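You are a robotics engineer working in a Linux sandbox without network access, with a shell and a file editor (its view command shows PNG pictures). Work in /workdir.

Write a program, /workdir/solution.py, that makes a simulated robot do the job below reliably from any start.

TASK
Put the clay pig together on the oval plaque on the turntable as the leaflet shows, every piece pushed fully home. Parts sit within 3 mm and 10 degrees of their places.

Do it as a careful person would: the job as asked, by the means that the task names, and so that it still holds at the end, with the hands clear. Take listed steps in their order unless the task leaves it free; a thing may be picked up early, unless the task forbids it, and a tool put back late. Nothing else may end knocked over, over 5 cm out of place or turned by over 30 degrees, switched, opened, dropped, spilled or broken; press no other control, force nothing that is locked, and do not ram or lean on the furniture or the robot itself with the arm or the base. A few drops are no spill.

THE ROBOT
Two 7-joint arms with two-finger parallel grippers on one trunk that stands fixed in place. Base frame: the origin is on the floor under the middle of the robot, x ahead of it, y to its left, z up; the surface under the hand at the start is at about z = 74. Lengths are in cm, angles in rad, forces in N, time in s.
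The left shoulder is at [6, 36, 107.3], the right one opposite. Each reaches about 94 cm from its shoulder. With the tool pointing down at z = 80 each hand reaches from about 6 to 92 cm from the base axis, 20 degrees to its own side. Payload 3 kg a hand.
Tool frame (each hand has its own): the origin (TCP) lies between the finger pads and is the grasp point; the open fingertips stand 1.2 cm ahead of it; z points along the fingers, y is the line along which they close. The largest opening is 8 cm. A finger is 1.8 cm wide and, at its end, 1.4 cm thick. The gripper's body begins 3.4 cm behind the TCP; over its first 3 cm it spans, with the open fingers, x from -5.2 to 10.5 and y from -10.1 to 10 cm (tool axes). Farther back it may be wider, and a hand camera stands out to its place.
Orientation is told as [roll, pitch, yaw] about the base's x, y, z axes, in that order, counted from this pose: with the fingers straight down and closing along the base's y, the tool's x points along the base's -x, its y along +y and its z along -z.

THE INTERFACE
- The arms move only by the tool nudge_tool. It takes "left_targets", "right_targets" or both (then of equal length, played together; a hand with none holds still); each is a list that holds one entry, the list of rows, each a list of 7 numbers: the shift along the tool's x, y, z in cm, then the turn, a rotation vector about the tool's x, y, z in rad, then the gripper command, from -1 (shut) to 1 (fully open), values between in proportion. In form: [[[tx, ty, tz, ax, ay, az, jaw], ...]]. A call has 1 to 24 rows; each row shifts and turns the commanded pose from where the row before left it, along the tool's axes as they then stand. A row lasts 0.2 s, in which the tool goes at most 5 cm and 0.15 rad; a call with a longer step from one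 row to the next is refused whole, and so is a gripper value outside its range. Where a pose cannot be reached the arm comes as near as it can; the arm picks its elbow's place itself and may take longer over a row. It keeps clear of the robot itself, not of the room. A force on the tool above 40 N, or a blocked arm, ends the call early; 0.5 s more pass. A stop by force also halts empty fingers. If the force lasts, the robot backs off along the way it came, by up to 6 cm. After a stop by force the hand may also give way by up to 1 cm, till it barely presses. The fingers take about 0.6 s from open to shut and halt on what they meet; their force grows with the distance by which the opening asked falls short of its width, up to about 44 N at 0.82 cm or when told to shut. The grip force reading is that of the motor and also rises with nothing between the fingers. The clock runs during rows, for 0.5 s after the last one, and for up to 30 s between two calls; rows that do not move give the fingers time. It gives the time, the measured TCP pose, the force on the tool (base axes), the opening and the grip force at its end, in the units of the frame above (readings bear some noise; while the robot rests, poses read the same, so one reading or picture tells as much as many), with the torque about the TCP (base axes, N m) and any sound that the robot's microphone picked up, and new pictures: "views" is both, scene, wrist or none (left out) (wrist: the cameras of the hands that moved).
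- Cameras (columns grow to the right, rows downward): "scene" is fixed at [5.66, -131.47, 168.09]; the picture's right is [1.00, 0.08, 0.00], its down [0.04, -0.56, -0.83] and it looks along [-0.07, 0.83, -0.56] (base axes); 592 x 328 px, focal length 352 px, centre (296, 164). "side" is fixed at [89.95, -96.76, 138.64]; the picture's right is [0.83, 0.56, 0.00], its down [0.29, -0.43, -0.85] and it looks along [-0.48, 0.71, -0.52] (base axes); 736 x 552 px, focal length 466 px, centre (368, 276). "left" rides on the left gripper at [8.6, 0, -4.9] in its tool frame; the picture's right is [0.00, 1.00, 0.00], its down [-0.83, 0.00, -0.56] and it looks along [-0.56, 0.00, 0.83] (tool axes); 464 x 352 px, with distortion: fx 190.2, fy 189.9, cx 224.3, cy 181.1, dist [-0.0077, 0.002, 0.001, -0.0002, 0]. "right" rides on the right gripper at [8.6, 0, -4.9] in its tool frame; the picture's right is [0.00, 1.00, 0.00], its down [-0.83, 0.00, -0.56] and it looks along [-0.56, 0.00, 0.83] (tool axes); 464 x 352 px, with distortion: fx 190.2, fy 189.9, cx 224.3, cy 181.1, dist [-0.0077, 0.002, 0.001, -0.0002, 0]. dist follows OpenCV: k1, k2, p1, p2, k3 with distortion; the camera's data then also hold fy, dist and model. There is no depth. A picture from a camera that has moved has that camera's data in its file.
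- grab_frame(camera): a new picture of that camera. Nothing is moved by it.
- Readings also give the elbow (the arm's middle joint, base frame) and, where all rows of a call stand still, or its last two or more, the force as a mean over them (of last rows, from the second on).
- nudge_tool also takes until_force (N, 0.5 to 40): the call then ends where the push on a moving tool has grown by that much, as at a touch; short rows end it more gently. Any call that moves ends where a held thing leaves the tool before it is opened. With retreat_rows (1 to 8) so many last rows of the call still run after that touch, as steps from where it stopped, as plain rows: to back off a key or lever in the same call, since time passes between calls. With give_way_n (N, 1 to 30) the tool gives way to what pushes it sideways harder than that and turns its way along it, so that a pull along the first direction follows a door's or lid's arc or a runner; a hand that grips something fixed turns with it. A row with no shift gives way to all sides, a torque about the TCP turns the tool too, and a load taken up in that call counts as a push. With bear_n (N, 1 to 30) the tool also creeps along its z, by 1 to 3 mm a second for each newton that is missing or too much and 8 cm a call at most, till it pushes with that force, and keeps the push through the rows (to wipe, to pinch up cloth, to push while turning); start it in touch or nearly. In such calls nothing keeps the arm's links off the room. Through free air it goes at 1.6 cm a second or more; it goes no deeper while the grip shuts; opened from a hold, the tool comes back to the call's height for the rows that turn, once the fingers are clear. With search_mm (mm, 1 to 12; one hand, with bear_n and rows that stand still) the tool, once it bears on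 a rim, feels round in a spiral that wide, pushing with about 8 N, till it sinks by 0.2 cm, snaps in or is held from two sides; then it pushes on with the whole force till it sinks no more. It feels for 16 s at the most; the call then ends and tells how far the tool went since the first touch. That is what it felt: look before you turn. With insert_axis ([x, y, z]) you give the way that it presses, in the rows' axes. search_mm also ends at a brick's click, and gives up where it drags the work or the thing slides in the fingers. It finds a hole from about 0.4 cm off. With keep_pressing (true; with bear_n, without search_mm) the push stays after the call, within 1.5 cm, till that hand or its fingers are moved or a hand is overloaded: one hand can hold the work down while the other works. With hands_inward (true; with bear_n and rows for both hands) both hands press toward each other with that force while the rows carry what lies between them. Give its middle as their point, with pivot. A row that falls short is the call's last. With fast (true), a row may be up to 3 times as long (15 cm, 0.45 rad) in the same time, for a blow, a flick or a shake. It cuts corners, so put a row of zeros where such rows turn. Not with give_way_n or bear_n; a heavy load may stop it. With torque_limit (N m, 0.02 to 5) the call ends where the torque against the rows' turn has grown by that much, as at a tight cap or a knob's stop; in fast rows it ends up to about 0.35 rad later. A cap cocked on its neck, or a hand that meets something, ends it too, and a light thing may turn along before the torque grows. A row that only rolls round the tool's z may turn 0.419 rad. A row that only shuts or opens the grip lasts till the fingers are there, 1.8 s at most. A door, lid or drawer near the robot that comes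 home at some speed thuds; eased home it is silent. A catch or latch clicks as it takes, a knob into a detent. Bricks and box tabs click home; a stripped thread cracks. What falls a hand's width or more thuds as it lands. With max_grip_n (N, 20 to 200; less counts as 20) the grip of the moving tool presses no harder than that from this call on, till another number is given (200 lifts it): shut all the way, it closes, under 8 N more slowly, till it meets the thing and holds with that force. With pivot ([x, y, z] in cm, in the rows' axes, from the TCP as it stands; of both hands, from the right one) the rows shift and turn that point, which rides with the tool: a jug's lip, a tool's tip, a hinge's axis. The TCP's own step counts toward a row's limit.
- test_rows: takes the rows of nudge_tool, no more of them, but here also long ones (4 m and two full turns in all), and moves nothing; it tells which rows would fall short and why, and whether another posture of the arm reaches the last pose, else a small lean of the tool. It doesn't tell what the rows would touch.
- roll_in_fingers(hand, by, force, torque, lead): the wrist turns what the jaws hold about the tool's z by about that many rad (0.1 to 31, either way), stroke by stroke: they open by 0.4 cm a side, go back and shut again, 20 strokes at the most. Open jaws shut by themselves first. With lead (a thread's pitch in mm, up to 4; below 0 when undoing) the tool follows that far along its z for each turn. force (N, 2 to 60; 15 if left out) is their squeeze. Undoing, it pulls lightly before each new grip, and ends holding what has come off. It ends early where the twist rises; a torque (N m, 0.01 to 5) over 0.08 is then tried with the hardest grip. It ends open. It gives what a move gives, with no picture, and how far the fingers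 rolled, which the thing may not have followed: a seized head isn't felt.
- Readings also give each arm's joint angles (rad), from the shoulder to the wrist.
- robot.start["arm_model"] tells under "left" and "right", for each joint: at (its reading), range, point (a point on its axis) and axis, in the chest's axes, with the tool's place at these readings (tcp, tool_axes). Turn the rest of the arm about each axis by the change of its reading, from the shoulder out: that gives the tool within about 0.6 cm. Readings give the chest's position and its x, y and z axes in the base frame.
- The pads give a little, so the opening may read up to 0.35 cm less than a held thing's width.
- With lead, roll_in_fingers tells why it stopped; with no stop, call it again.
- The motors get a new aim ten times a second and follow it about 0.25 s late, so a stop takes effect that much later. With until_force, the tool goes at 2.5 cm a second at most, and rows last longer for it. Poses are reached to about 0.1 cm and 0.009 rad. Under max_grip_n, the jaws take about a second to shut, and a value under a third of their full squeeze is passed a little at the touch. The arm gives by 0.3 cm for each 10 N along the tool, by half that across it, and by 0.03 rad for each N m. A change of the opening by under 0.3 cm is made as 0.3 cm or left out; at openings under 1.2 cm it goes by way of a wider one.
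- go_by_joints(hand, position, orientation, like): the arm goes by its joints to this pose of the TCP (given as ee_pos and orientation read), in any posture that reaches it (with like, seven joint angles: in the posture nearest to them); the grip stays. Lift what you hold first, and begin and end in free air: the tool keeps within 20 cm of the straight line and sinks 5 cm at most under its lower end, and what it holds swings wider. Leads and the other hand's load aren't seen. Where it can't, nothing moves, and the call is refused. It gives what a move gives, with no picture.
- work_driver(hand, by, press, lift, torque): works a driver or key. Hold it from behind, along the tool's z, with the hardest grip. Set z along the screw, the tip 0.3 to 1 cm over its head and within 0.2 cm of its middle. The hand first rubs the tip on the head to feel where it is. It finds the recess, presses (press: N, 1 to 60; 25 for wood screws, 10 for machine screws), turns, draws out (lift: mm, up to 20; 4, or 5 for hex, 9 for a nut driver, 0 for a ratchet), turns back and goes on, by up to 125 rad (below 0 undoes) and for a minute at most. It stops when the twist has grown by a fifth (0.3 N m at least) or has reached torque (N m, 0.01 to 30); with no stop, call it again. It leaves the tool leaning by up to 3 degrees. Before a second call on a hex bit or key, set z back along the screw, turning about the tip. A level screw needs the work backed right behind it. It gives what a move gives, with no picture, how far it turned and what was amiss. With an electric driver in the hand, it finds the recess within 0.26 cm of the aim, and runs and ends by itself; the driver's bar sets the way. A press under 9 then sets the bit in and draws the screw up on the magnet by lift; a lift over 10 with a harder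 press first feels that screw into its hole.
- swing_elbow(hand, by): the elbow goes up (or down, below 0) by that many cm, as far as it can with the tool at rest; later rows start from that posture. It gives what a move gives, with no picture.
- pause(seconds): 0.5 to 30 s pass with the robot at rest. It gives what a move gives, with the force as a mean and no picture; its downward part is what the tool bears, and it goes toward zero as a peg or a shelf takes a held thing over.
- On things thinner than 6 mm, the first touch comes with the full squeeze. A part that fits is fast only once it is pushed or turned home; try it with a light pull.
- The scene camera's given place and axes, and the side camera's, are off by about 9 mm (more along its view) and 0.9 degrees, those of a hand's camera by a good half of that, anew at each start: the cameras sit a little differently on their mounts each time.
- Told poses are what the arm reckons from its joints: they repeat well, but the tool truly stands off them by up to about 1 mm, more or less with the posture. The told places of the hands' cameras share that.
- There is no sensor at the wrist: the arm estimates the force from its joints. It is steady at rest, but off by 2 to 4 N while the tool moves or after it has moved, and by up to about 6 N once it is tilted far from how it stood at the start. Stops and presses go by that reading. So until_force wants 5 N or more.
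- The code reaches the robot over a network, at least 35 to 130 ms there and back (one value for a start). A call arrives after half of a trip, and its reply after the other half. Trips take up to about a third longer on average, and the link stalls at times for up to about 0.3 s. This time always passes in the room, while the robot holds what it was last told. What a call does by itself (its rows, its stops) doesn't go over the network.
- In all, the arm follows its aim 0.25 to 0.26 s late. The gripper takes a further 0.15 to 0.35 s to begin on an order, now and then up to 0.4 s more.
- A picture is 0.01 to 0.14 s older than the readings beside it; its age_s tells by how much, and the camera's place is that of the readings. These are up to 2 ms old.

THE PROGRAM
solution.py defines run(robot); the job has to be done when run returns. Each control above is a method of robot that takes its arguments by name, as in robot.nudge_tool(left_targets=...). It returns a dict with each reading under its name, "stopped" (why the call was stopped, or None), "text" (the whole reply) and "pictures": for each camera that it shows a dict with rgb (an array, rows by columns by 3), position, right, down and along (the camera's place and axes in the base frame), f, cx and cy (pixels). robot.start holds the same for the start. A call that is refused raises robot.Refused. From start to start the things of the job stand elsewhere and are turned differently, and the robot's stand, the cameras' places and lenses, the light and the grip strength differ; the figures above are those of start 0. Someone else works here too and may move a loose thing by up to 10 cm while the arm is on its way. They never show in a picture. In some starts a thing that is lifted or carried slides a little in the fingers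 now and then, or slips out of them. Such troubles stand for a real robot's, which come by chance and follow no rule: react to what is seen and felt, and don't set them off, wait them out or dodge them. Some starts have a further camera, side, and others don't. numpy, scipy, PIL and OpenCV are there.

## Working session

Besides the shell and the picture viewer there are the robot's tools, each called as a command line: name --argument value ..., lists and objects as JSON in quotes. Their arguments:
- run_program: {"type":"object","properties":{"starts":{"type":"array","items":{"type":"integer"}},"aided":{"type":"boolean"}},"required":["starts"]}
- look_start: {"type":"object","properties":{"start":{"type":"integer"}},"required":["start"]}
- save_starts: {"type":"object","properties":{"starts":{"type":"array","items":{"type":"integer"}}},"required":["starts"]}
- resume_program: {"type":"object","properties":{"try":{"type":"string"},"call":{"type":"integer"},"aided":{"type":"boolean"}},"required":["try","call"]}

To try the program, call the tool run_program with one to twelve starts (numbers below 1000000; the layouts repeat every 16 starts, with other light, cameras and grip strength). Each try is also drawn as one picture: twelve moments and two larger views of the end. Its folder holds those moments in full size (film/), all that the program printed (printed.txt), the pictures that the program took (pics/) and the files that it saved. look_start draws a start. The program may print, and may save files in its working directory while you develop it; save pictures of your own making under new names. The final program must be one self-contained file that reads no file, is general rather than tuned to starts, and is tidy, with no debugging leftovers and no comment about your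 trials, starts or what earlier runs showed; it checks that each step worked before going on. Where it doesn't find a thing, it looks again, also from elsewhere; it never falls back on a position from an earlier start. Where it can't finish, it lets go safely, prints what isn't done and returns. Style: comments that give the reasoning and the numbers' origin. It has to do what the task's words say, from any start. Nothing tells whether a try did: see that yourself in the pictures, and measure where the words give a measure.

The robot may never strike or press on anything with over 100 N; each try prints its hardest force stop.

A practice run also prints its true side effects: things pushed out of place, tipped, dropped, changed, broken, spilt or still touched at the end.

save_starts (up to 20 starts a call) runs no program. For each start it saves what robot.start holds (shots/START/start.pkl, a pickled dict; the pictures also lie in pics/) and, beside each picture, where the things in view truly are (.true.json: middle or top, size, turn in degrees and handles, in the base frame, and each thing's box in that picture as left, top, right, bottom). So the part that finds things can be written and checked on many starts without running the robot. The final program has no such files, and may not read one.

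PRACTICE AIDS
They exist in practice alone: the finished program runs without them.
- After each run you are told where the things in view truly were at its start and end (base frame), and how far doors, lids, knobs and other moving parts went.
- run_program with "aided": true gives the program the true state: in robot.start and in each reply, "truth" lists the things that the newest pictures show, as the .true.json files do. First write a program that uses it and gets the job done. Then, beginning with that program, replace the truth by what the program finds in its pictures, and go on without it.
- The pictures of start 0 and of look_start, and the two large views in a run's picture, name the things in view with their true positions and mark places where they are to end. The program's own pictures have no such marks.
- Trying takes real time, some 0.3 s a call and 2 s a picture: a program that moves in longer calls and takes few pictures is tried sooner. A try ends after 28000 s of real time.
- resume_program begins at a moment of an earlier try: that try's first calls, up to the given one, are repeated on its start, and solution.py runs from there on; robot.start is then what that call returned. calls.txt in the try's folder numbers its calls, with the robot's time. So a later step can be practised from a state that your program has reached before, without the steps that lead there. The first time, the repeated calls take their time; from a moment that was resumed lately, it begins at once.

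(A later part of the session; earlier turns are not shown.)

run_program --starts '[0,1,2,3,4,7]' --aided true

```text
start 0: the program ran to its end; ended at 1043 s after 653 calls; force stops 0; side effects: pig snout is still touched; picture: runs/018_start0/film.png
truly, at the start (base frame, cm): clay arm middle [47.9, -26.5, 76.0], turned -102.0 degrees; clay arm middle [75.4, -32.4, 75.7], turned 146.0 degrees; curly clay tail middle [80.6, -3.2, 75.6], turned -109.0 degrees; clay pig body middle [72.1, 23.0, 77.6], turned -90.0 degrees; clay collar middle [73.7, 15.0, 75.4], turned 116.0 degrees; clay snout middle [51.2, -22.8, 76.2], turned 179.0 degrees; pointed clay hat middle [52.6, -29.5, 76.9], turned -30.0 degrees; clay ear middle [76.0, -39.6, 75.5], turned 124.0 degrees; clay ear middle [75.7, -36.0, 75.5], turned 17.0 degrees; clay pig head middle [72.1, 34.0, 77.2], turned -90.0 degrees; clay trotter middle [56.5, 40.8, 75.9], turned 61.0 degrees; clay trotter middle [79.7, 8.4, 75.9], turned -107.0 degrees; clay apple middle [79.7, 37.9, 76.1], turned 115.0 degrees; oval clay plaque middle [65.1, 0.0, 85.9], turned -90.0 degrees; figure turntable plate middle [65.1, 0.0, 80.3], turned to 0.0 degrees (shut 0.0, open 360.0); dowel block middle [64.1, -28.0, 75.8], turned -90.0 degrees
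truly, at the end (base frame, cm): clay arm middle [63.6, -2.2, 86.1], turned 125.0 degrees; clay arm middle [64.0, 2.5, 86.1], turned -144.0 degrees; curly clay tail middle [69.1, -0.3, 84.4], turned 96.0 degrees; clay pig body middle [66.0, -0.1, 85.0], turned -95.0 degrees; clay collar middle [65.9, -0.1, 88.3], turned 125.0 degrees; clay snout middle [59.4, 0.7, 92.7], turned 49.0 degrees; pointed clay hat middle [52.6, -29.5, 76.9], turned -30.0 degrees; clay ear middle [76.0, -39.6, 75.5], turned 125.0 degrees; clay ear middle [75.7, -36.0, 75.5], turned 17.0 degrees; clay pig head middle [66.0, -0.1, 91.2], turned -96.0 degrees; clay trotter middle [61.0, -2.2, 83.3], turned -97.0 degrees; clay trotter middle [61.6, 3.0, 83.3], turned -96.0 degrees; clay apple middle [64.3, -5.6, 83.5], turned -30.0 degrees; oval clay plaque middle [64.8, 0.1, 85.9], turned -96.0 degrees; figure turntable plate middle [64.8, 0.1, 80.3], turned to -6.9 degrees (shut 0.0, open 360.0); figure turntable middle [64.8, 0.1, 77.1], turned -89.0 degrees
truly, parts that move: figure turntable plate turns from 0 (shut) to 360 (open) degrees: 0 at the start, -17.8 to 0 on the way, -6.9 at the end

start 1: the program ran to its end; ended at 980 s after 710 calls; force stops 0; side effects: none; picture: runs/018_start1/film.png
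truly, at the start (base frame, cm): clay arm middle [38.2, -18.0, 76.0], turned 19.0 degrees; clay arm middle [37.9, -29.8, 76.0], turned -118.0 degrees; curly clay tail middle [66.0, -35.6, 75.6], turned 40.0 degrees; clay pig body middle [62.1, 13.0, 77.6], turned -90.0 degrees; clay collar middle [41.4, 19.0, 75.4], turned 174.0 degrees; clay snout middle [43.8, -26.4, 76.2], turned 65.0 degrees; pointed clay hat middle [66.3, -27.9, 76.9], turned 149.0 degrees; clay ear middle [55.5, -51.2, 75.5], turned 56.0 degrees; clay ear middle [67.2, -32.0, 75.5], turned -85.0 degrees; clay pig head middle [62.1, 24.0, 77.2], turned -90.0 degrees; clay trotter middle [50.6, 18.6, 75.9], turned -37.0 degrees; clay trotter middle [36.0, 9.1, 75.1], turned -150.0 degrees; clay apple middle [56.1, 28.5, 76.1], turned 143.0 degrees; oval clay plaque middle [55.1, -10.0, 85.9], turned -90.0 degrees; figure turntable plate middle [55.1, -10.0, 80.3], turned to 0.0 degrees (shut 0.0, open 360.0); figure turntable middle [55.1, -10.0, 77.1], turned -90.0 degrees
truly, at the end (base frame, cm): clay arm middle [53.3, -7.8, 86.1], turned 11.0 degrees; clay arm middle [53.6, -12.5, 86.2], turned -58.0 degrees; curly clay tail middle [58.7, -9.8, 84.4], turned 105.0 degrees; clay pig body middle [55.6, -10.0, 85.0], turned -87.0 degrees; clay collar middle [55.6, -9.9, 88.3], turned 158.0 degrees; clay snout middle [53.1, -10.1, 91.0], turned 96.0 degrees; pointed clay hat middle [55.7, -10.0, 94.4], turned 119.0 degrees; clay ear middle [55.8, -12.7, 93.0], turned 92.0 degrees; clay ear middle [55.6, -7.3, 93.0], turned 93.0 degrees; clay pig head middle [55.7, -10.0, 91.2], turned -88.0 degrees; clay trotter middle [51.0, -12.8, 83.3], turned -89.0 degrees; clay trotter middle [50.7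, -7.6, 83.3], turned -88.0 degrees; clay apple middle [54.7, -15.7, 83.5], turned 16.0 degrees; dowel block middle [54.1, -38.0, 75.8], turned -90.0 degrees; oval clay plaque middle [54.5, -10.0, 85.9], turned -87.0 degrees; figure turntable plate middle [55.1, -10.0, 80.3], turned to 1.7 degrees (shut 0.0, open 360.0)
truly, parts that move: figure turntable plate turns from 0 (shut) to 360 (open) degrees: 0 at the start, -4.7 to 2 on the way, 1.7 at the end

start 2: the program ran to its end; ended at 1172 s after 818 calls; force stops 0; side effects: none; picture: runs/018_start2/film.png
truly, at the start (base frame, cm): clay arm middle [72.7, -40.6, 75.7], turned -25.0 degrees; clay arm middle [48.0, -47.8, 75.7], turned -158.0 degrees; curly clay tail middle [44.8, -44.5, 75.6], turned -175.0 degrees; clay pig body middle [67.1, 13.0, 77.6], turned -90.0 degrees; clay collar middle [56.3, 27.9, 75.4], turned -29.0 degrees; clay snout middle [52.9, -53.3, 76.2], turned -116.0 degrees; pointed clay hat middle [70.2, -44.8, 76.9], turned 39.0 degrees; clay ear middle [49.1, -33.6, 75.5], turned 16.0 degrees; clay ear middle [47.7, -43.5, 75.5], turned -86.0 degrees; clay pig head middle [67.1, 24.0, 77.2], turned -90.0 degrees; clay trotter middle [80.4, 16.8, 75.0], turned -1.0 degrees; clay trotter middle [74.5, 6.1, 75.9], turned -65.0 degrees; clay apple middle [51.2, 7.3, 76.1], turned 84.0 degrees; dowel block middle [59.1, -38.0, 75.8], turned -90.0 degrees; oval clay plaque middle [60.1, -10.0, 85.9], turned -90.0 degrees; figure turntable plate middle [60.1, -10.0, 80.3], turned to 0.0 degrees (shut 0.0, open 360.0)
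truly, at the end (base frame, cm): clay arm middle [59.2, -12.4, 86.1], turned -36.0 degrees; clay arm middle [58.9, -7.7, 86.1], turned -112.0 degrees; curly clay tail middle [64.3, -9.6, 84.4], turned 91.0 degrees; clay pig body middle [61.2, -9.9, 85.0], turned -85.0 degrees; clay collar middle [61.2, -9.8, 88.3], turned -39.0 degrees; clay snout middle [58.7, -9.9, 91.0], turned 91.0 degrees; pointed clay hat middle [61.3, -9.8, 94.4], turned -17.0 degrees; clay ear middle [61.2, -7.1, 93.0], turned 92.0 degrees; clay ear middle [61.3, -12.5, 93.0], turned 90.0 degrees; clay pig head middle [61.3, -9.8, 91.2], turned -89.0 degrees; clay trotter middle [56.3, -7.5, 83.3], turned -88.0 degrees; clay trotter middle [56.7, -12.8, 83.3], turned -86.0 degrees; clay apple middle [60.4, -15.6, 83.5], turned 174.0 degrees; dowel block middle [59.1, -38.0, 75.8], turned -90.0 degrees; oval clay plaque middle [60.1, -9.9, 85.9], turned -86.0 degrees; figure turntable plate middle [60.1, -10.0, 80.3], turned to 3.7 degrees (shut 0.0, open 360.0)
truly, parts that move: figure turntable plate turns from 0 (shut) to 360 (open) degrees: 0 at the start, -1.1 to 3.7 on the way, 3.7 at the end

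start 3: the program ran to its end; ended at 1001 s after 734 calls; force stops 0; side effects: none; picture: runs/018_start3/film.png
truly, at the start (base frame, cm): clay arm middle [60.9, -50.3, 75.7], turned 77.0 degrees; clay arm middle [62.5, -27.0, 75.7], turned -61.0 degrees; curly clay tail middle [68.1, -49.9, 75.6], turned 161.0 degrees; clay pig body middle [67.1, 13.0, 77.6], turned -90.0 degrees; clay collar middle [52.5, 28.9, 75.4], turned -89.0 degrees; clay snout middle [56.2, -52.4, 76.2], turned 110.0 degrees; pointed clay hat middle [47.7, -25.9, 76.9], turned 38.0 degrees; clay ear middle [73.3, -27.4, 75.5], turned 13.0 degrees; clay ear middle [47.0, -33.3, 75.5], turned -83.0 degrees; clay pig head middle [67.1, 24.0, 77.2], turned -90.0 degrees; clay trotter middle [76.5, 20.6, 75.9], turned -24.0 degrees; clay trotter middle [82.1, 5.0, 75.2], turned 115.0 degrees; clay apple middle [50.8, 7.3, 76.1], turned 6.0 degrees; oval clay plaque middle [60.1, -10.0, 85.9], turned -90.0 degrees; figure turntable plate middle [60.1, -10.0, 80.3], turned to 0.0 degrees (shut 0.0, open 360.0); dowel block middle [59.1, -38.0, 75.8], turned -90.0 degrees
truly, at the end (base frame, cm): clay arm middle [59.3, -12.4, 86.2], turned -41.0 degrees; clay arm middle [58.8, -7.7, 86.1], turned -108.0 degrees; curly clay tail middle [64.3, -9.5, 84.4], turned 97.0 degrees; clay pig body middle [61.2, -9.8, 85.0], turned -83.0 degrees; clay collar middle [61.2, -9.8, 88.3], turned -101.0 degrees; clay snout middle [58.7, -10.1, 91.0], turned 96.0 degrees; pointed clay hat middle [61.2, -9.8, 94.4], turned 45.0 degrees; clay ear middle [61.0, -7.2, 93.0], turned 95.0 degrees; clay ear middle [61.5, -12.5, 93.0], turned 95.0 degrees; clay pig head middle [61.3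, -9.8, 91.2], turned -85.0 degrees; clay trotter middle [56.7, -12.9, 83.3], turned -85.0 degrees; clay trotter middle [56.2, -7.7, 83.3], turned -86.0 degrees; clay apple middle [60.6, -15.7, 83.5], turned -147.0 degrees; dowel block middle [59.1, -38.0, 75.8], turned -90.0 degrees; oval clay plaque middle [60.1, -10.0, 85.9], turned -84.0 degrees; figure turntable plate middle [60.1, -10.0, 80.3], turned to 5.8 degrees (shut 0.0, open 360.0)
truly, parts that move: figure turntable plate turns from 0 (shut) to 360 (open) degrees: 0 at the start, 0 to 5.8 on the way, 5.8 at the end

start 4: the program ran to its end; ended at 3315 s after 2004 calls; force stops 0; side effects: pig hat on the floor; picture: runs/018_start4/film.png
truly, at the start (base frame, cm): clay arm middle [58.3, -26.4, 75.7], turned 98.0 degrees; clay arm middle [85.0, -22.2, 75.7], turned 12.0 degrees; curly clay tail middle [83.0, -26.7, 75.6], turned -39.0 degrees; clay pig body middle [77.1, 28.0, 77.6], turned -90.0 degrees; clay collar middle [85.0, 16.1, 75.4], turned -140.0 degrees; clay snout middle [87.0, 1.1, 75.3], turned -32.0 degrees; pointed clay hat middle [79.7, -17.5, 76.9], turned -99.0 degrees; clay ear middle [87.1, -15.3, 75.9], turned 33.0 degrees; clay ear middle [69.3, -36.5, 75.5], turned -31.0 degrees; clay pig head middle [77.1, 39.0, 77.2], turned -90.0 degrees; clay trotter middle [62.7, 37.2, 75.9], turned -116.0 degrees; clay trotter middle [65.0, 32.4, 75.9], turned -169.0 degrees; clay apple middle [55.5, 18.5, 76.1], turned 72.0 degrees; dowel block middle [69.1, -23.0, 75.8], turned -90.0 degrees; oval clay plaque middle [70.1, 5.0, 85.9], turned -90.0 degrees; figure turntable plate middle [70.1, 5.0, 80.3], turned to 0.0 degrees (shut 0.0, open 360.0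)
truly, at the end (base frame, cm): clay arm middle [69.3, 2.6, 86.1], turned -49.0 degrees; clay arm middle [70.0, 7.3, 86.1], turned 32.0 degrees; curly clay tail middle [74.9, 4.2, 84.4], turned 92.0 degrees; clay pig body middle [71.8, 4.7, 85.0], turned -99.0 degrees; clay collar middle [71.9, 4.6, 88.3], turned -128.0 degrees; clay snout middle [69.3, 5.2, 91.0], turned 78.0 degrees; pointed clay hat middle [41.3, -51.3, 0.9], turned -159.0 degrees; clay ear middle [71.3, 2.0, 93.0], turned -101.0 degrees; clay ear middle [72.4, 7.3, 93.0], turned 79.0 degrees; clay pig head middle [71.9, 4.7, 91.2], turned -101.0 degrees; clay trotter middle [67.6, 8.0, 83.3], turned -102.0 degrees; clay trotter middle [66.7, 3.0, 83.3], turned -101.0 degrees; clay apple middle [69.7, -0.7, 83.5], turned 136.0 degrees
truly, parts that move: figure turntable plate turns from 0 (shut) to 360 (open) degrees: 0 at the start, -15.2 to 2.1 on the way, -8 at the end

start 7: the program ran to its end; ended at 1251 s after 809 calls; force stops 1, the hardest at 40 N; side effects: none; picture: runs/018_start7/film.png
truly, at the start (base frame, cm): clay arm middle [49.3, -15.7, 75.7], turned 2.0 degrees; clay arm middle [49.5, -34.8, 75.7], turned -104.0 degrees; clay pig body middle [67.1, 28.0, 77.6], turned -90.0 degrees; clay collar middle [75.0, 27.1, 75.4], turned -24.0 degrees; clay snout middle [63.9, -10.0, 76.2], turned 56.0 degrees; pointed clay hat middle [58.8, -13.4, 76.9], turned 176.0 degrees; clay ear middle [70.7, -20.1, 75.5], turned -45.0 degrees; clay ear middle [69.0, -16.1, 75.5], turned -179.0 degrees; clay pig head middle [67.1, 39.0, 77.2], turned -90.0 degrees; clay trotter middle [45.9, 19.4, 75.9], turned 84.0 degrees; clay trotter middle [54.4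, 45.4, 75.9], turned -126.0 degrees; clay apple middle [73.4, 16.4, 76.1], turned 9.0 degrees; oval clay plaque middle [60.1, 5.0, 85.9], turned -90.0 degrees; figure turntable plate middle [60.1, 5.0, 80.3], turned to -0.0 degrees (shut 0.0, open 360.0); figure turntable middle [60.1, 5.0, 77.1], turned -90.0 degrees; figure ware board middle [60.1, 5.0, 74.4], turned -90.0 degrees
truly, at the end (base frame, cm): clay arm middle [59.3, 7.9, 86.1], turned -142.0 degrees; clay arm middle [59.1, 3.1, 86.1], turned -44.0 degrees; curly clay tail middle [64.5, 5.2, 84.4], turned 77.0 degrees; clay pig body middle [61.4, 5.4, 85.0], turned -92.0 degrees; clay collar middle [61.4, 5.4, 88.3], turned -31.0 degrees; clay snout middle [58.8, 5.3, 91.0], turned -88.0 degrees; pointed clay hat middle [61.5, 5.4, 94.4], turned 176.0 degrees; clay ear middle [61.5, 2.7, 93.0], turned 91.0 degrees; clay ear middle [61.4, 8.1, 93.0], turned 91.0 degrees; clay pig head middle [61.5, 5.4, 91.2], turned -89.0 degrees; clay trotter middle [56.7, 8.1, 83.3], turned -95.0 degrees; clay trotter middle [56.6, 3.0, 83.3], turned -93.0 degrees; clay apple middle [60.0, -0.3, 83.5], turned -103.0 degrees; dowel block middle [59.1, -23.0, 75.8], turned -90.0 degrees; oval clay plaque middle [60.2, 5.4, 85.9], turned -92.0 degrees; figure turntable plate middle [60.3, 5.5, 80.3], turned to -1.6 degrees (shut 0.0, open 360.0)
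truly, parts that move: figure turntable plate turns from 0 (shut) to 360 (open) degrees: -0 at the start, -2.4 to 6.2 on the way, -1.6 at the end
```

```bash
cd /workdir && cp -r src bak/src_018 && for s in 0 1 2 3 7; do echo "=== $s"; ./lg 018_start$s; done
```

```text
=== 0
 parts
body@36: insp mo:l3.9 @49 se:c0.8 x64***** v766/6 ok [0 0 0] 0d
apple@74: insp mo:l2.9 @86 se:c0.9 x124**** v495/1 ok [0 0 1] 0d
trotter@110: insp insp mo:l5.0 mo:- @132 se:c1.0 x66**** v136/0 ok [0 0 0] 0d
trotter@157: mo:- make sh:- sh:- sh:l7.5 sh:l4.9 sh:l4.6 sh:l7.1 sl:0] push find @171 mo:- make mo:l6.3 sh:l4.9 lay_ sear parts @189 push find @201 insp <Step 4: the trotter is not where it was seen> @209 sear parts @215 insp <Step 4: the trotter is not where it was seen> @225 sear parts @231 insp <Step 4: the trotter is not where it was seen> @239 sear parts @245 insp <Step 4: the trotter is not where it was seen> @253 sear parts @259 parts @298 insp mo:l6.3 @312 se:c1.1 x115**** v141/1 ok [0 0 0] 0d
arm@339: insp insp mo:r9.4 mo:l2.6 @359 se:c1.2 x50***** v11/0 ok [0 -2 0] 8d
arm@385: mo:r9.3 @396 se:c0.6 x118*********** v15/0 ok [-1 -2 1] 8d
collar@441: insp mo:l6.8 @454 se:c0.4 way_2.0s_None x51**** v716/6 ok [0 0 0] 0d
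tail@476: insp mo:- make sh:- sh:- sh:- sh:- sh:- sh:- sh:- sh:- sh:r10.9 sh:- sh:- sh:r5.2 sh:- sh:r5.2 sl:0] push find @499 mo:- make mo:r10.0 sh:r5.2 lay_ sear parts @516 push find @530 insp mo:r10.1 @550 se:c0.5 x100***** v13/1 ok [0 1 0] 6d
head@574: insp mo:l0.5 @586 se:c0.2 x106**** v1160/12 ok [1 0 0] 0d
snout@608: insp mo:- make mo:r7.6 sh:r9.7 lay_ sear parts @630 insp mo:r7.3 @645 se:c1.3 x52* <Step 10: the snout has shifted in the fingers> @653 se:- lay_ <Step 10: there is no place for the snout> @653 se:- lay_ <Step 10: there is no place for the snout> @653 se:- lay_ <Step 10: there is no place for the snout> @653 se:- lay_ <Step 10: there is no place for the snout> @653 se:- lay_ <Step 10: there is no place for the snout> @653 se:- lay_ <Step 10: there is no place for the snout> @653 se:- lay_ <Step 10: there is no place for the snout> @653 se:- lay_ <Step 10: there is no place for the snout> @653 se:- lay_ <Step 10: there is no place for the snout> @653 se:- lay_ <Step 10: there is no place for the snout> @653 se:- lay_ <Step 10: there is no place for the snout> @653 se:- lay_ <Step 10: there is no place for the snout> @653 se:- lay_ <Step 10: there is no place for the snout> @653 se:- lay_ <Step 10: there is no place for the snout> @653 se:- lay_ <Step 10: there is no place for the snout> @653 se:- lay_ <Step 10: there is no place for the snout> @653 se:- lay_ <Step 10: there is no place for the snout> @653 se:- lay_ <Step 10: there is no place for the snout> @653 se:- lay_ <Step 10: there is no place for the snout> @653 se:- lay_ <Step 10: there is no place for the snout> @653 se:- lay_ <Step 10: there is no place for the snout> @653 se:- lay_ <Step 10: there is no place for the snout> @653 se:- lay_ <Step 10: there is no place for the snout> @653 se:- lay_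 <Step 10: there is no place for the snout> @653 se:- lay_ <Step 10: there is no place for the snout> @653 se:- lay_ <Step 10: there is no place for the snout> @653 se:- lay_ <Step 10: there is no place for the snout> lay_ lay_ lay_
FINAL body [1 0 0] 0d | apple [0 1 1] 0d | trotter [1 1 0] 0d | trotter [1 1 0] 0d | arm [0 -2 0] 8d | arm [-1 -2 1] 8d | collar [1 -1 0] 0d | tail [-1 1 0] 6d | head [1 0 0] 0d <END 9 1042.9 281.548410109>
=== 1
 parts
body@38: insp mo:l4.1 <Step 1: the grip on the body failed> @56 sear parts @62 insp mo:l2.4 @77 se:c0.7 x68**F** v444/2 ok [1 0 0] 0d
apple@97: insp mo:l3.0 @109 se:c1.0 x106**** v618/1 ok [0 0 1] 0d
trotter@133: insp insp mo:l5.1 mo:- @153 se:c1.1 way_1.6s_None x67**** v132/0 ok [0 0 0] 0d
trotter@177: mo:- make sh:l19.7 lay_ sear parts @201 insp mo:- make mo:l5.7 sh:l14.6 lay_ sear parts @224 insp mo:l5.7 !#237 stopped in row 4 (left hand): the held thing left the tool; the comman! <Step 4: the trotter slipped out> @238 sear parts @244 insp mo:l5.7 @257 se:c1.4 way_1.6s_None x101**** v120/0 ok [0 0 0] 0d
arm@283: insp insp mo:l3.1 mo:l2.8 @304 se:c1.4 x53****** v14/0 ok [0 -1 1] 6d
arm@336: mo:r3.2 @344 se:c1.2 x44****** v14/0 ok [0 -2 0] 6d
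collar@376: insp mo:l6.0 @390 se:c0.5 x110**** v681/4 ok [0 0 0] 0d
tail@412: insp mo:r9.4 @425 se:c0.8 x114********* v0/0 v33/0 ok [0 1 0] 6d
head@465: insp mo:l0.6 @478 se:c0.3 x103****F* v851/9 ok [0 0 0] 0d
snout@503: insp mo:l6.1 @520 se:c2.1 x118****** v264/2 ok [0 -2 0] 8d
ear@547: insp insp mo:- mo:r10.7 @565 se:c3.6 x109***** v31/0 ok [3 0 0] 8d
ear@591: mo:- make mo:- mo:- mo:r10.1 sh:r9.1 lay_ sear parts @611 insp mo:r10.7 @622 se:c3.8 x103***** v29/0 ok [-3 0 0] 8d
hat@647: insp mo:r2.8 @661 se:c0.5 x43***** v182/0 ok [0 0 0] 0d
end@686: look
FINAL body [1 -1 0] 0d | apple [0 -1 1] 0d | trotter [0 0 0] 0d | trotter [0 0 0] 0d | arm [1 0 1] 6d | arm [-1 -2 0] 6d | collar [0 -1 0] 0d | tail [0 1 0] 6d | head [1 0 0] 0d | snout [0 -2 0] 8d | ear [3 0 0] 8d | ear [-3 0 0] 8d | hat [0 0 0] 0d <END 13 979.6 208.077332539>
=== 2
 parts
body@39: insp mo:l4.1 @53 se:c0.9 x66**** v762/9 ok [0 0 0] 0d
apple@75: insp mo:l3.4 @90 se:c0.8 x104***** v623/2 ok [0 0 1] 0d
trotter@117: insp insp mo:- mo:l5.2 @137 se:c1.0 x113**** v136/0 ok [0 1 0] 0d
trotter@162: mo:- make sh:l24.9 lay_ sear parts @181 insp mo:- make sh:l25.2 lay_ sear parts @215 insp mo:- make sh:l14.4 lay_ sear parts @238 insp mo:l5.8 @254 se:c1.1 x114**** v136/1 ok [0 0 0] 0d
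arm@281: insp insp mo:- mo:r9.1 @299 se:c1.0 way_2.3s_None way_2.4s_None x62***** v0/0 v29/0 ok [1 -2 1] 6d
arm@333: mo:- make mo:r7.6 sh:r12.9 <Step 6: the grip on the arm failed> @343 sear parts @349 insp mo:r9.0 @360 se:c0.7 way_2.2s_None way_2.2s_None way_2.3s_None x50***** v56/0 ok [0 -1 1] 6d
collar@390: insp mo:l5.7 @403 se:c0.4 x95**** v757/3 ok [0 0 0] 0d
tail@425: insp mo:- make mo:r8.8 sh:r7.2 lay_ sear parts['tail'] @451 parts @491 insp mo:r8.6 @505 se:c0.7 x102***** v0/0 v31/0 ok [0 1 0] 5d
head@532: insp mo:l0.6 @544 se:c0.3 x64**** v987/28 ok [1 0 0] 0d
snout@568: insp mo:r5.7 @580 se:c2.3 x117* <Step 10: the snout has shifted in the fingers> @587 se:c2.3 x55* <Step 10: the snout has shifted in the fingers> @594 se:c2.2 x46* <Step 10: the snout has shifted in the fingers> @601 se:c2.3 x102* <Step 10: the snout has shifted in the fingers> @608 se:c2.2 x55* <Step 10: the snout has shifted in the fingers> @616 se:c2.3 x102* <Step 10: the snout has shifted in the fingers> @623 se:c2.3 x55***** v42/0 ok [0 -2 1] 9d
ear@646: insp insp mo:r10.5 mo:- @668 se:c3.1 x139******* v0/0 v31/0 ok [3 -1 0] 8d
ear@705: mo:- make mo:r10.5 sh:r10.7 !#711 stopped in row 4 (right hand): the held thing left the tool; the comma! <Step 12: the ear slipped out> @712 sear parts @718 insp mo:r10.4 @730 se:c3.5 x51****** v65/0 ok [-3 0 0] 7d
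hat@758: insp mo:r2.7 @773 se:c0.5 x42**** v177/0 ok [0 0 0] 0d
end@796: look
FINAL body [1 -1 0] 0d | apple [0 -1 1] 0d | trotter [0 0 0] 0d | trotter [0 0 0] 0d | arm [0 -2 0] 8d | arm [-2 -1 0] 6d | collar [0 -1 0] 0d | tail [0 1 0] 5d | head [0 0 0] 0d | snout [0 -1 0] 9d | ear [3 0 0] 8d | ear [-3 0 0] 8d | hat [0 0 0] 0d <END 13 1172.1 219.149879482>
=== 3
 parts
body@42: insp mo:l4.1 @56 se:c0.6 x68**** v761/17 ok [0 -1 0] 0d
apple@78: insp mo:r3.9 @92 se:c0.7 x44**** v410/1 ok [0 0 1] 0d
trotter@117: insp insp <Step 3: the trotter is not where it was seen> @137 sear parts @141 insp mo:l6.4 mo:- @157 se:c1.0 x114**** v131/1 ok [0 0 0] 0d
trotter@182: mo:- make mo:- mo:l8.2 sh:l8.1 <Step 4: the trotter has moved a little> @187 insp <Step 4: the trotter is not where it was seen> @199 sear parts @203 insp mo:- make mo:l8.4 sh:l8.0 <Step 4: the trotter has moved a little> @218 insp mo:- make mo:- mo:- mo:l8.1 sh:l13.2 lay_ <Refused go_by_joints {'hand': 'left', 'position': [86.4, 21.77, 81.19], 'orientation': [0.0, 0.94, -2.29], 'li> <Step 4: the robot refused a move: it found no way there; nothing moved> @236 se:- lay_ <Refused go_by_joints {'hand': 'left', 'position': [82.45, 12.48, 81.14], 'orientation': [0.0, 0.95, 1.9], 'lik> <Step 4: the robot refused a move: it found no way there; nothing moved> @236 se:- lay_ <Refused go_by_joints {'hand': 'left', 'position': [82.45, 12.48, 81.14], 'orientation': [0.0, 0.95, 1.9], 'lik> <Step 4: the robot refused a move: it found no way there; nothing moved> @236 se:- lay_ sear parts @247 insp mo:- make mo:l7.5 sh:l4.7 lay_ sear parts @270 insp mo:l7.5 @285 se:c1.3 way_1.4s_None x118**** v84/1 ok [0 -1 0] 0d
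arm@310: insp insp mo:r8.4 mo:- @329 se:c0.6 x101***** v40/0 ok [1 0 0] 6d
arm@355: mo:- make mo:r7.6 sh:r9.6 lay_ sear parts @374 insp mo:r7.6 @385 se:c0.9 way_2.1s_None way_2.1s_None x116***** v24/0 ok [-1 -2 1] 6d
collar@415: insp mo:l5.7 @429 se:c0.5 way_1.9s_None x61**** v686/3 ok [0 0 0] 0d
tail@451: insp mo:r10.0 @465 se:c0.8 x95****** v20/3 ok [0 1 0] 6d
head@493: insp mo:l0.6 @505 se:c0.3 way_1.7s_None x86**** v1722/4 ok [-1 0 0] 0d
snout@527: insp mo:r5.9 @539 se:c2.4 x49****** v27/0 ok [0 -2 1] 9d
ear@568: insp insp mo:- mo:r11.9 @589 se:c3.6 x112******* v37/0 ok [3 0 0] 7d
ear@619: mo:- make mo:r10.6 sh:r5.8 lay_F sear parts @638 insp mo:r10.6 @649 se:c3.6 x53***** v62/0 ok [-2 -1 0] 8d
hat@673: insp mo:r2.9 @686 se:c0.5 x120**** v203/0 ok [0 -1 0] 0d
end@708: look
FINAL body [-1 -1 0] 0d | apple [0 -1 1] 0d | trotter [-1 -1 0] 0d | trotter [-1 0 0] 0d | arm [0 -1 1] 6d | arm [-1 -1 0] 6d | collar [-1 -1 0] 0d | tail [1 1 0] 6d | head [-1 0 0] 0d | snout [1 -2 1] 9d | ear [3 0 0] 8d | ear [-2 -1 0] 8d | hat [0 -1 0] 0d <END 13 1001.3 204.48676308>
=== 7
 parts
body@42: insp mo:l4.1 @56 se:c0.6 x67**** v780/7 ok [-1 0 0] 0d
apple@78: insp mo:l4.1 @89 se:c1.4 x102**** v639/1 ok [0 1 1] 0d
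trotter@111: insp insp mo:l6.2 mo:- @131 se:c1.0 x117**** v139/0 ok [0 0 0] 0d
trotter@158: mo:- make mo:l5.6 sh:l4.1 lay_ <Refused go_by_joints {'hand': 'left', 'position': [58.54, 30.97, 89.62], 'orientation': [-0.58, -0.35, 2.03], > <Step 4: the robot refused a move: it found no way there; nothing moved> @167 se:- lay_ <Refused go_by_joints {'hand': 'left', 'position': [61.45, 31.26, 102.92], 'orientation': [-0.72, -0.46, 1.79],> <Step 4: the robot refused a move: it found no way there; nothing moved> @167 se:- lay_ <Refused go_by_joints {'hand': 'left', 'position': [59.34, 40.62, 95.93], 'orientation': [-0.64, 0.01, 2.33], '> <Step 4: the robot refused a move: it found no way there; nothing moved> @169 se:- lay_ <Refused go_by_joints {'hand': 'left', 'position': [60.35, 42.21, 106.01], 'orientation': [-0.78, 0.27, 2.29], > <Step 4: the robot refused a move: it found no way there; nothing moved> @170 se:- lay_ <Refused go_by_joints {'hand': 'left', 'position': [59.86, 42.41, 126.09], 'orientation': [-1.15, 0.52, 2.45], > <Step 4: the robot refused a move: it found no way there; nothing moved> @170 se:- lay_ <Refused go_by_joints {'hand': 'left', 'position': [59.86, 42.41, 126.09], 'orientation': [-1.21, 0.03, 2.24], > <Step 4: the robot refused a move: it found no way there; nothing moved> @170 se:- lay_ <Refused go_by_joints {'hand': 'left', 'position': [58.13, 13.3, 134.0], 'orientation': [-1.35, 0.4, 1.86], 'li> <Step 4: the robot refused a move: it found no way there; nothing moved> @171 se:- lay_ <Refused go_by_joints {'hand': 'left', 'position': [55.42, 20.36, 111.36], 'orientation': [-1.11, 0.26, 1.87], > <Step 4: the robot refused a move: it found no way there; nothing moved> @171 se:- lay_ <Refused go_by_joints {'hand': 'left', 'position': [53.97, 19.04, 115.05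], 'orientation': [-1.09, 0.26, 1.75], > <Step 4: the robot refused a move: it found no way there; nothing moved> @172 se:- lay_ <Refused go_by_joints {'hand': 'left', 'position': [50.27, 12.29, 123.18], 'orientation': [-1.03, 1.35, 2.26], > <Step 4: the robot refused a move: it found no way there; nothing moved> @172 se:- lay_ sear parts @185 parts @228 insp mo:l5.6 @244 se:c1.1 x104**** v116/0 ok [0 0 0] 0d
arm@269: insp insp mo:l8.4 mo:- @290 se:c0.5 x115***** v16/5 ok [1 0 1] 6d
arm@316: mo:- make mo:r7.7 sh:r11.1 lay_ sear parts @337 insp mo:r7.7 @349 se:c0.6 way_1.8s_None way_2.0s_None x119***** v20/1 ok [-1 -1 0] 6d
collar@376: insp mo:l5.6 @389 se:c0.3 x52**** v689/2 ok [0 1 0] 0d
tail@411: insp mo:- make mo:l9.8 sh:r7.2 lay_ sear parts @434 insp mo:l9.8 @450 se:c0.9 <Refused go_by_joints {'hand': 'left', 'position': [68.13, 6.07, 87.2], 'orientation': [-0.53, 0.47, -0.44], 'l> <Step 8: the robot refused a move: it found no way there; nothing moved> @451 se:c1.1 <Refused go_by_joints {'hand': 'left', 'position': [68.13, 6.07, 87.2], 'orientation': [-0.53, 0.47, -0.44], 'l> <Step 8: the robot refused a move: it found no way there; nothing moved> @451 se:c1.0 x113***** v0/0 v29/0 ok [0 1 -1] 6d
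head@480: insp mo:l0.5 @491 se:c0.2 way_1.2s_None x109**** v1242/9 ok [0 1 0] 0d
snout@513: insp mo:r7.4 @527 se:c2.0 x89***** v83/1 ok [1 -2 2] 10d
ear@558: insp insp mo:- mo:- make mo:r10.0 sh:r6.1 !#577 stopped in row 6 (right hand): the force on the tool passed its limit ! <Step 11: the grip on the ear failed> @579 sear parts @585 insp mo:- mo:- make sh:- mo:r10.0 sh:r6.5F <Step 11: the grip on the ear failed> @596 sear parts @603 insp mo:- mo:- make sh:- mo:r10.5 sh:r6.1 lay_F sear parts @624 insp mo:- mo:r10.5 @635 se:c3.3 x47***** v64/0 ok [3 0 0] 8d
ear@661: mo:- make sh:- sh:- sh:r10.1 sh:r6.8 sh:r6.8 sh:r7.2 sh:r6.8 sl:0] push find @675 mo:- make mo:r10.3 sh:r6.8 <Step 12: the ear is not where it was seen> @678 sear parts @684 insp mo:r10.2 @698 se:c3.0 x107******* v29/0 ok [-3 0 0] 8d
hat@728: push find @743 insp mo:r4.6 @755 se:c0.4 x104**** v379/1 ok [0 0 0] 0d
end@777: look
FINAL body [0 0 0] 0d | apple [0 0 1] 0d | trotter [-1 1 0] 0d | trotter [0 0 0] 0d | arm [1 -2 1] 6d | arm [-2 -2 1] 8d | collar [0 0 0] 0d | tail [1 1 0] 6d | head [0 1 0] 0d | snout [0 -2 1] 10d | ear [3 0 0] 8d | ear [-3 0 0] 8d | hat [0 0 0] 0d <END 13 1250.8 307.939676781>
```

```bash
cd /workdir && ./lg 018_start4 | cut -c1-1500
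```

```text
 parts
body@34: insp mo:l4.7 @48 se:c1.3 x67**** v764/3 ok [0 0 0] 0d
apple@70: insp mo:l3.1 @84 se:c0.6 x120**** v485/1 ok [1 0 1] 0d
trotter@108: insp insp mo:l5.2 mo:l5.6 @131 se:c0.9 x114**** v136/0 ok [0 0 0] 0d
trotter@158: mo:l6.1 @166 se:c1.1 !#167 stopped (left hand): the held thing left the tool; the commanded pose ! <Step 4: stopped (left hand): the held thing left the tool; the commanded pose is now the measured one> @167 se:c1.9 <Step 4: the trotter slipped out> @168 sear parts @177 insp mo:- make mo:l5.5 sh:l7.2 lay_ sear parts @204 insp mo:l5.5 @217 se:c1.1 x117**** v136/0 ok [1 0 0] 0d
arm@244: insp insp mo:r9.8 mo:- @261 se:c1.0 way_1.9s_None way_1.8s_None x118***** v19/1 ok [1 0 1] 6d
arm@291: mo:- make mo:r7.0 sh:r7.7 !#298 stopped in row 4 (right hand): the held thing left the tool; the comma! lay_ <Step 6: the arm slipped out> @301 sear parts @307 insp mo:- make sh:- sh:r8.7 sh:r17.6 lay_ sear parts @331 mo:- make mo:r7.6 sh:r8.7 lay_ sear parts @348 insp mo:r7.7 @362 se:c0.6 x117************* v29/1 ok [-1 -2 1] 8d
collar@412: insp mo:- make sh:- sh:- sh:l5.3 sh:l5.3 sh:- sh:l5.3 sl:0] push find @430 mo:l8.2 !#438 stopped in row 4 (left hand): the held thing left the tool; the comman! @439 se:c0.6 <Step 7: the collar slipped out> @441 sear @441 push find @454 parts @495 insp mo:- make sh:- sh:- sh:l5.4 sh:l5.3 sh:- sh:l5.4 sl:0] push find @513 mo:l8.3 @522 se:c0.4 x105**** v713/2 ok [0 0 0] 0d
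tail@544: push find @557 insp mo:r10.5 @572 se:c0.8 x123***** v1/0 v26/8 ok [0 1 0] 6d
head@603: insp mo:l0.5 @614 se:c0.2 x57***F* v1145/12 ok [0 1 0] 0d
snout@638: insp mo:- make sh:- sh:- sh:- sh:- sh:- sh:- sh:- sh:- sh:- sh:- sh:- sh:- sh:- sh:- sh:- sh:- sl:- <Step 10: the snout cannot be got at> @644 mo:- make sh:- sh:- sh:- sh:- sh:- sh:- sh:- sh:- sh:- sh:- sh:- sh:- sh:- sh:- sh:- sh:- sl:- <Step 10: the snout cannot be got at> @644 mo:- make sh:- sh:- sh:- sh:- sh:- sh:- sh:- sh:- sh:- sh:- sh:- sh:- sh:- sh:- sh:- sh:- sl:- <Step 10: the snout cannot be got at> @644 mo:- make sh:- sh:- sh:- sh:- sh:- sh:- sh:- sh:- sh:- sh:- sh:- sh:- sh:- sh:- sh:- sh:- sl:- <Step 10: the snout cannot be got at> @644 mo:- make sh:- sh:- sh:- sh:- sh:- sh:- sh:- sh:- sh:- sh:- sh:- sh:- sh:- sh:- sh:- sh:- sl:- <Step 10: the snout cannot be got at> @644 mo:- make sh:- sh:- sh:- sh:- sh:- sh:- sh:- sh:- sh:- sh:- sh:- sh:- sh:- sh:- sh:- sh:- sl:- <Step 10: the snout cannot be got at> @644 mo:- make sh:- sh:- sh:- sh:- sh:- sh:- sh:- sh:- sh:- sh:- sh:- sh:- sh:- sh:- sh:- sh:- sl:- <Step 10: the snout cannot be got at> @644 mo:- make sh:- sh:- sh:- sh:- sh:- sh:- sh:- sh:- sh:- sh:- sh:- sh:- sh:- sh:- sh:- sh:- sl:- <Step 10: the snout cannot be got at> @644 mo:- make sh:- sh:- sh:- sh:- sh:- sh:- sh:- sh:- sh:- sh:- sh:- sh:- sh:- sh:- sh:- sh:- sl:- <Step 10: the snout cannot be got at> @644 mo:- make sh:- sh:- sh:- sh:- sh:- sh:- sh:- sh:- sh:- sh:- sh:- sh:- sh:- sh:- sh:- sh:- sl:- <Step 10: the snout cannot be got at> @644 mo:- make sh:- sh:- sh:- sh:- sh:- sh:- sh:- sh:- sh:- sh:- sh:- sh:- sh:- sh:- sh:- sh:- sl:- <Step 10:
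ear@741: push find @756 insp insp mo:r6.1 mo:r9.9 @773 se:c0.7 x47****** v130/0 ok [3 0 0] 8d
ear@799: mo:r9.8 @807 se:c2.8 x41***** v70/0 ok [-2 0 0] 8d
hat@833: insp mo:r16.9 !#847 heard: thud, thud! <Step 13: the grip on the hat failed> @848 sear parts['hat'] @854 parts['hat'] @896 parts['hat'] @937 parts['hat'] @978 parts['hat'] @1019 parts['hat'] @1060 parts['hat'] @1101 parts['hat'] @1142 parts['hat'] @1183 parts['hat'] @1224 parts['hat'] @1265 parts['hat'] @1306 parts['hat'] @1347 parts['hat'] @1388 parts['hat'] @1429 parts['hat'] @1470 parts['hat'] @1511 parts['hat'] @1552 parts['hat'] @1593 parts['hat'] @1634 parts['hat'] @1675 parts['hat'] @1716 parts['hat'] @1757 parts['hat'] @1798 parts['hat'] @1839 parts['hat'] @1880 parts['hat'] @1921 parts['hat'] @1962 parts['hat']
FINAL body | apple | trotter | trotter | arm [2 -1 1] 8d | arm [0 -2 0] 8d | collar | tail [0 1 0] 6d | head | snout [0 -2 1] 9d | ear [3 -1 1] 8d | ear [-2 0 0] 8d <END 12 3314.5 721.410792737>
```

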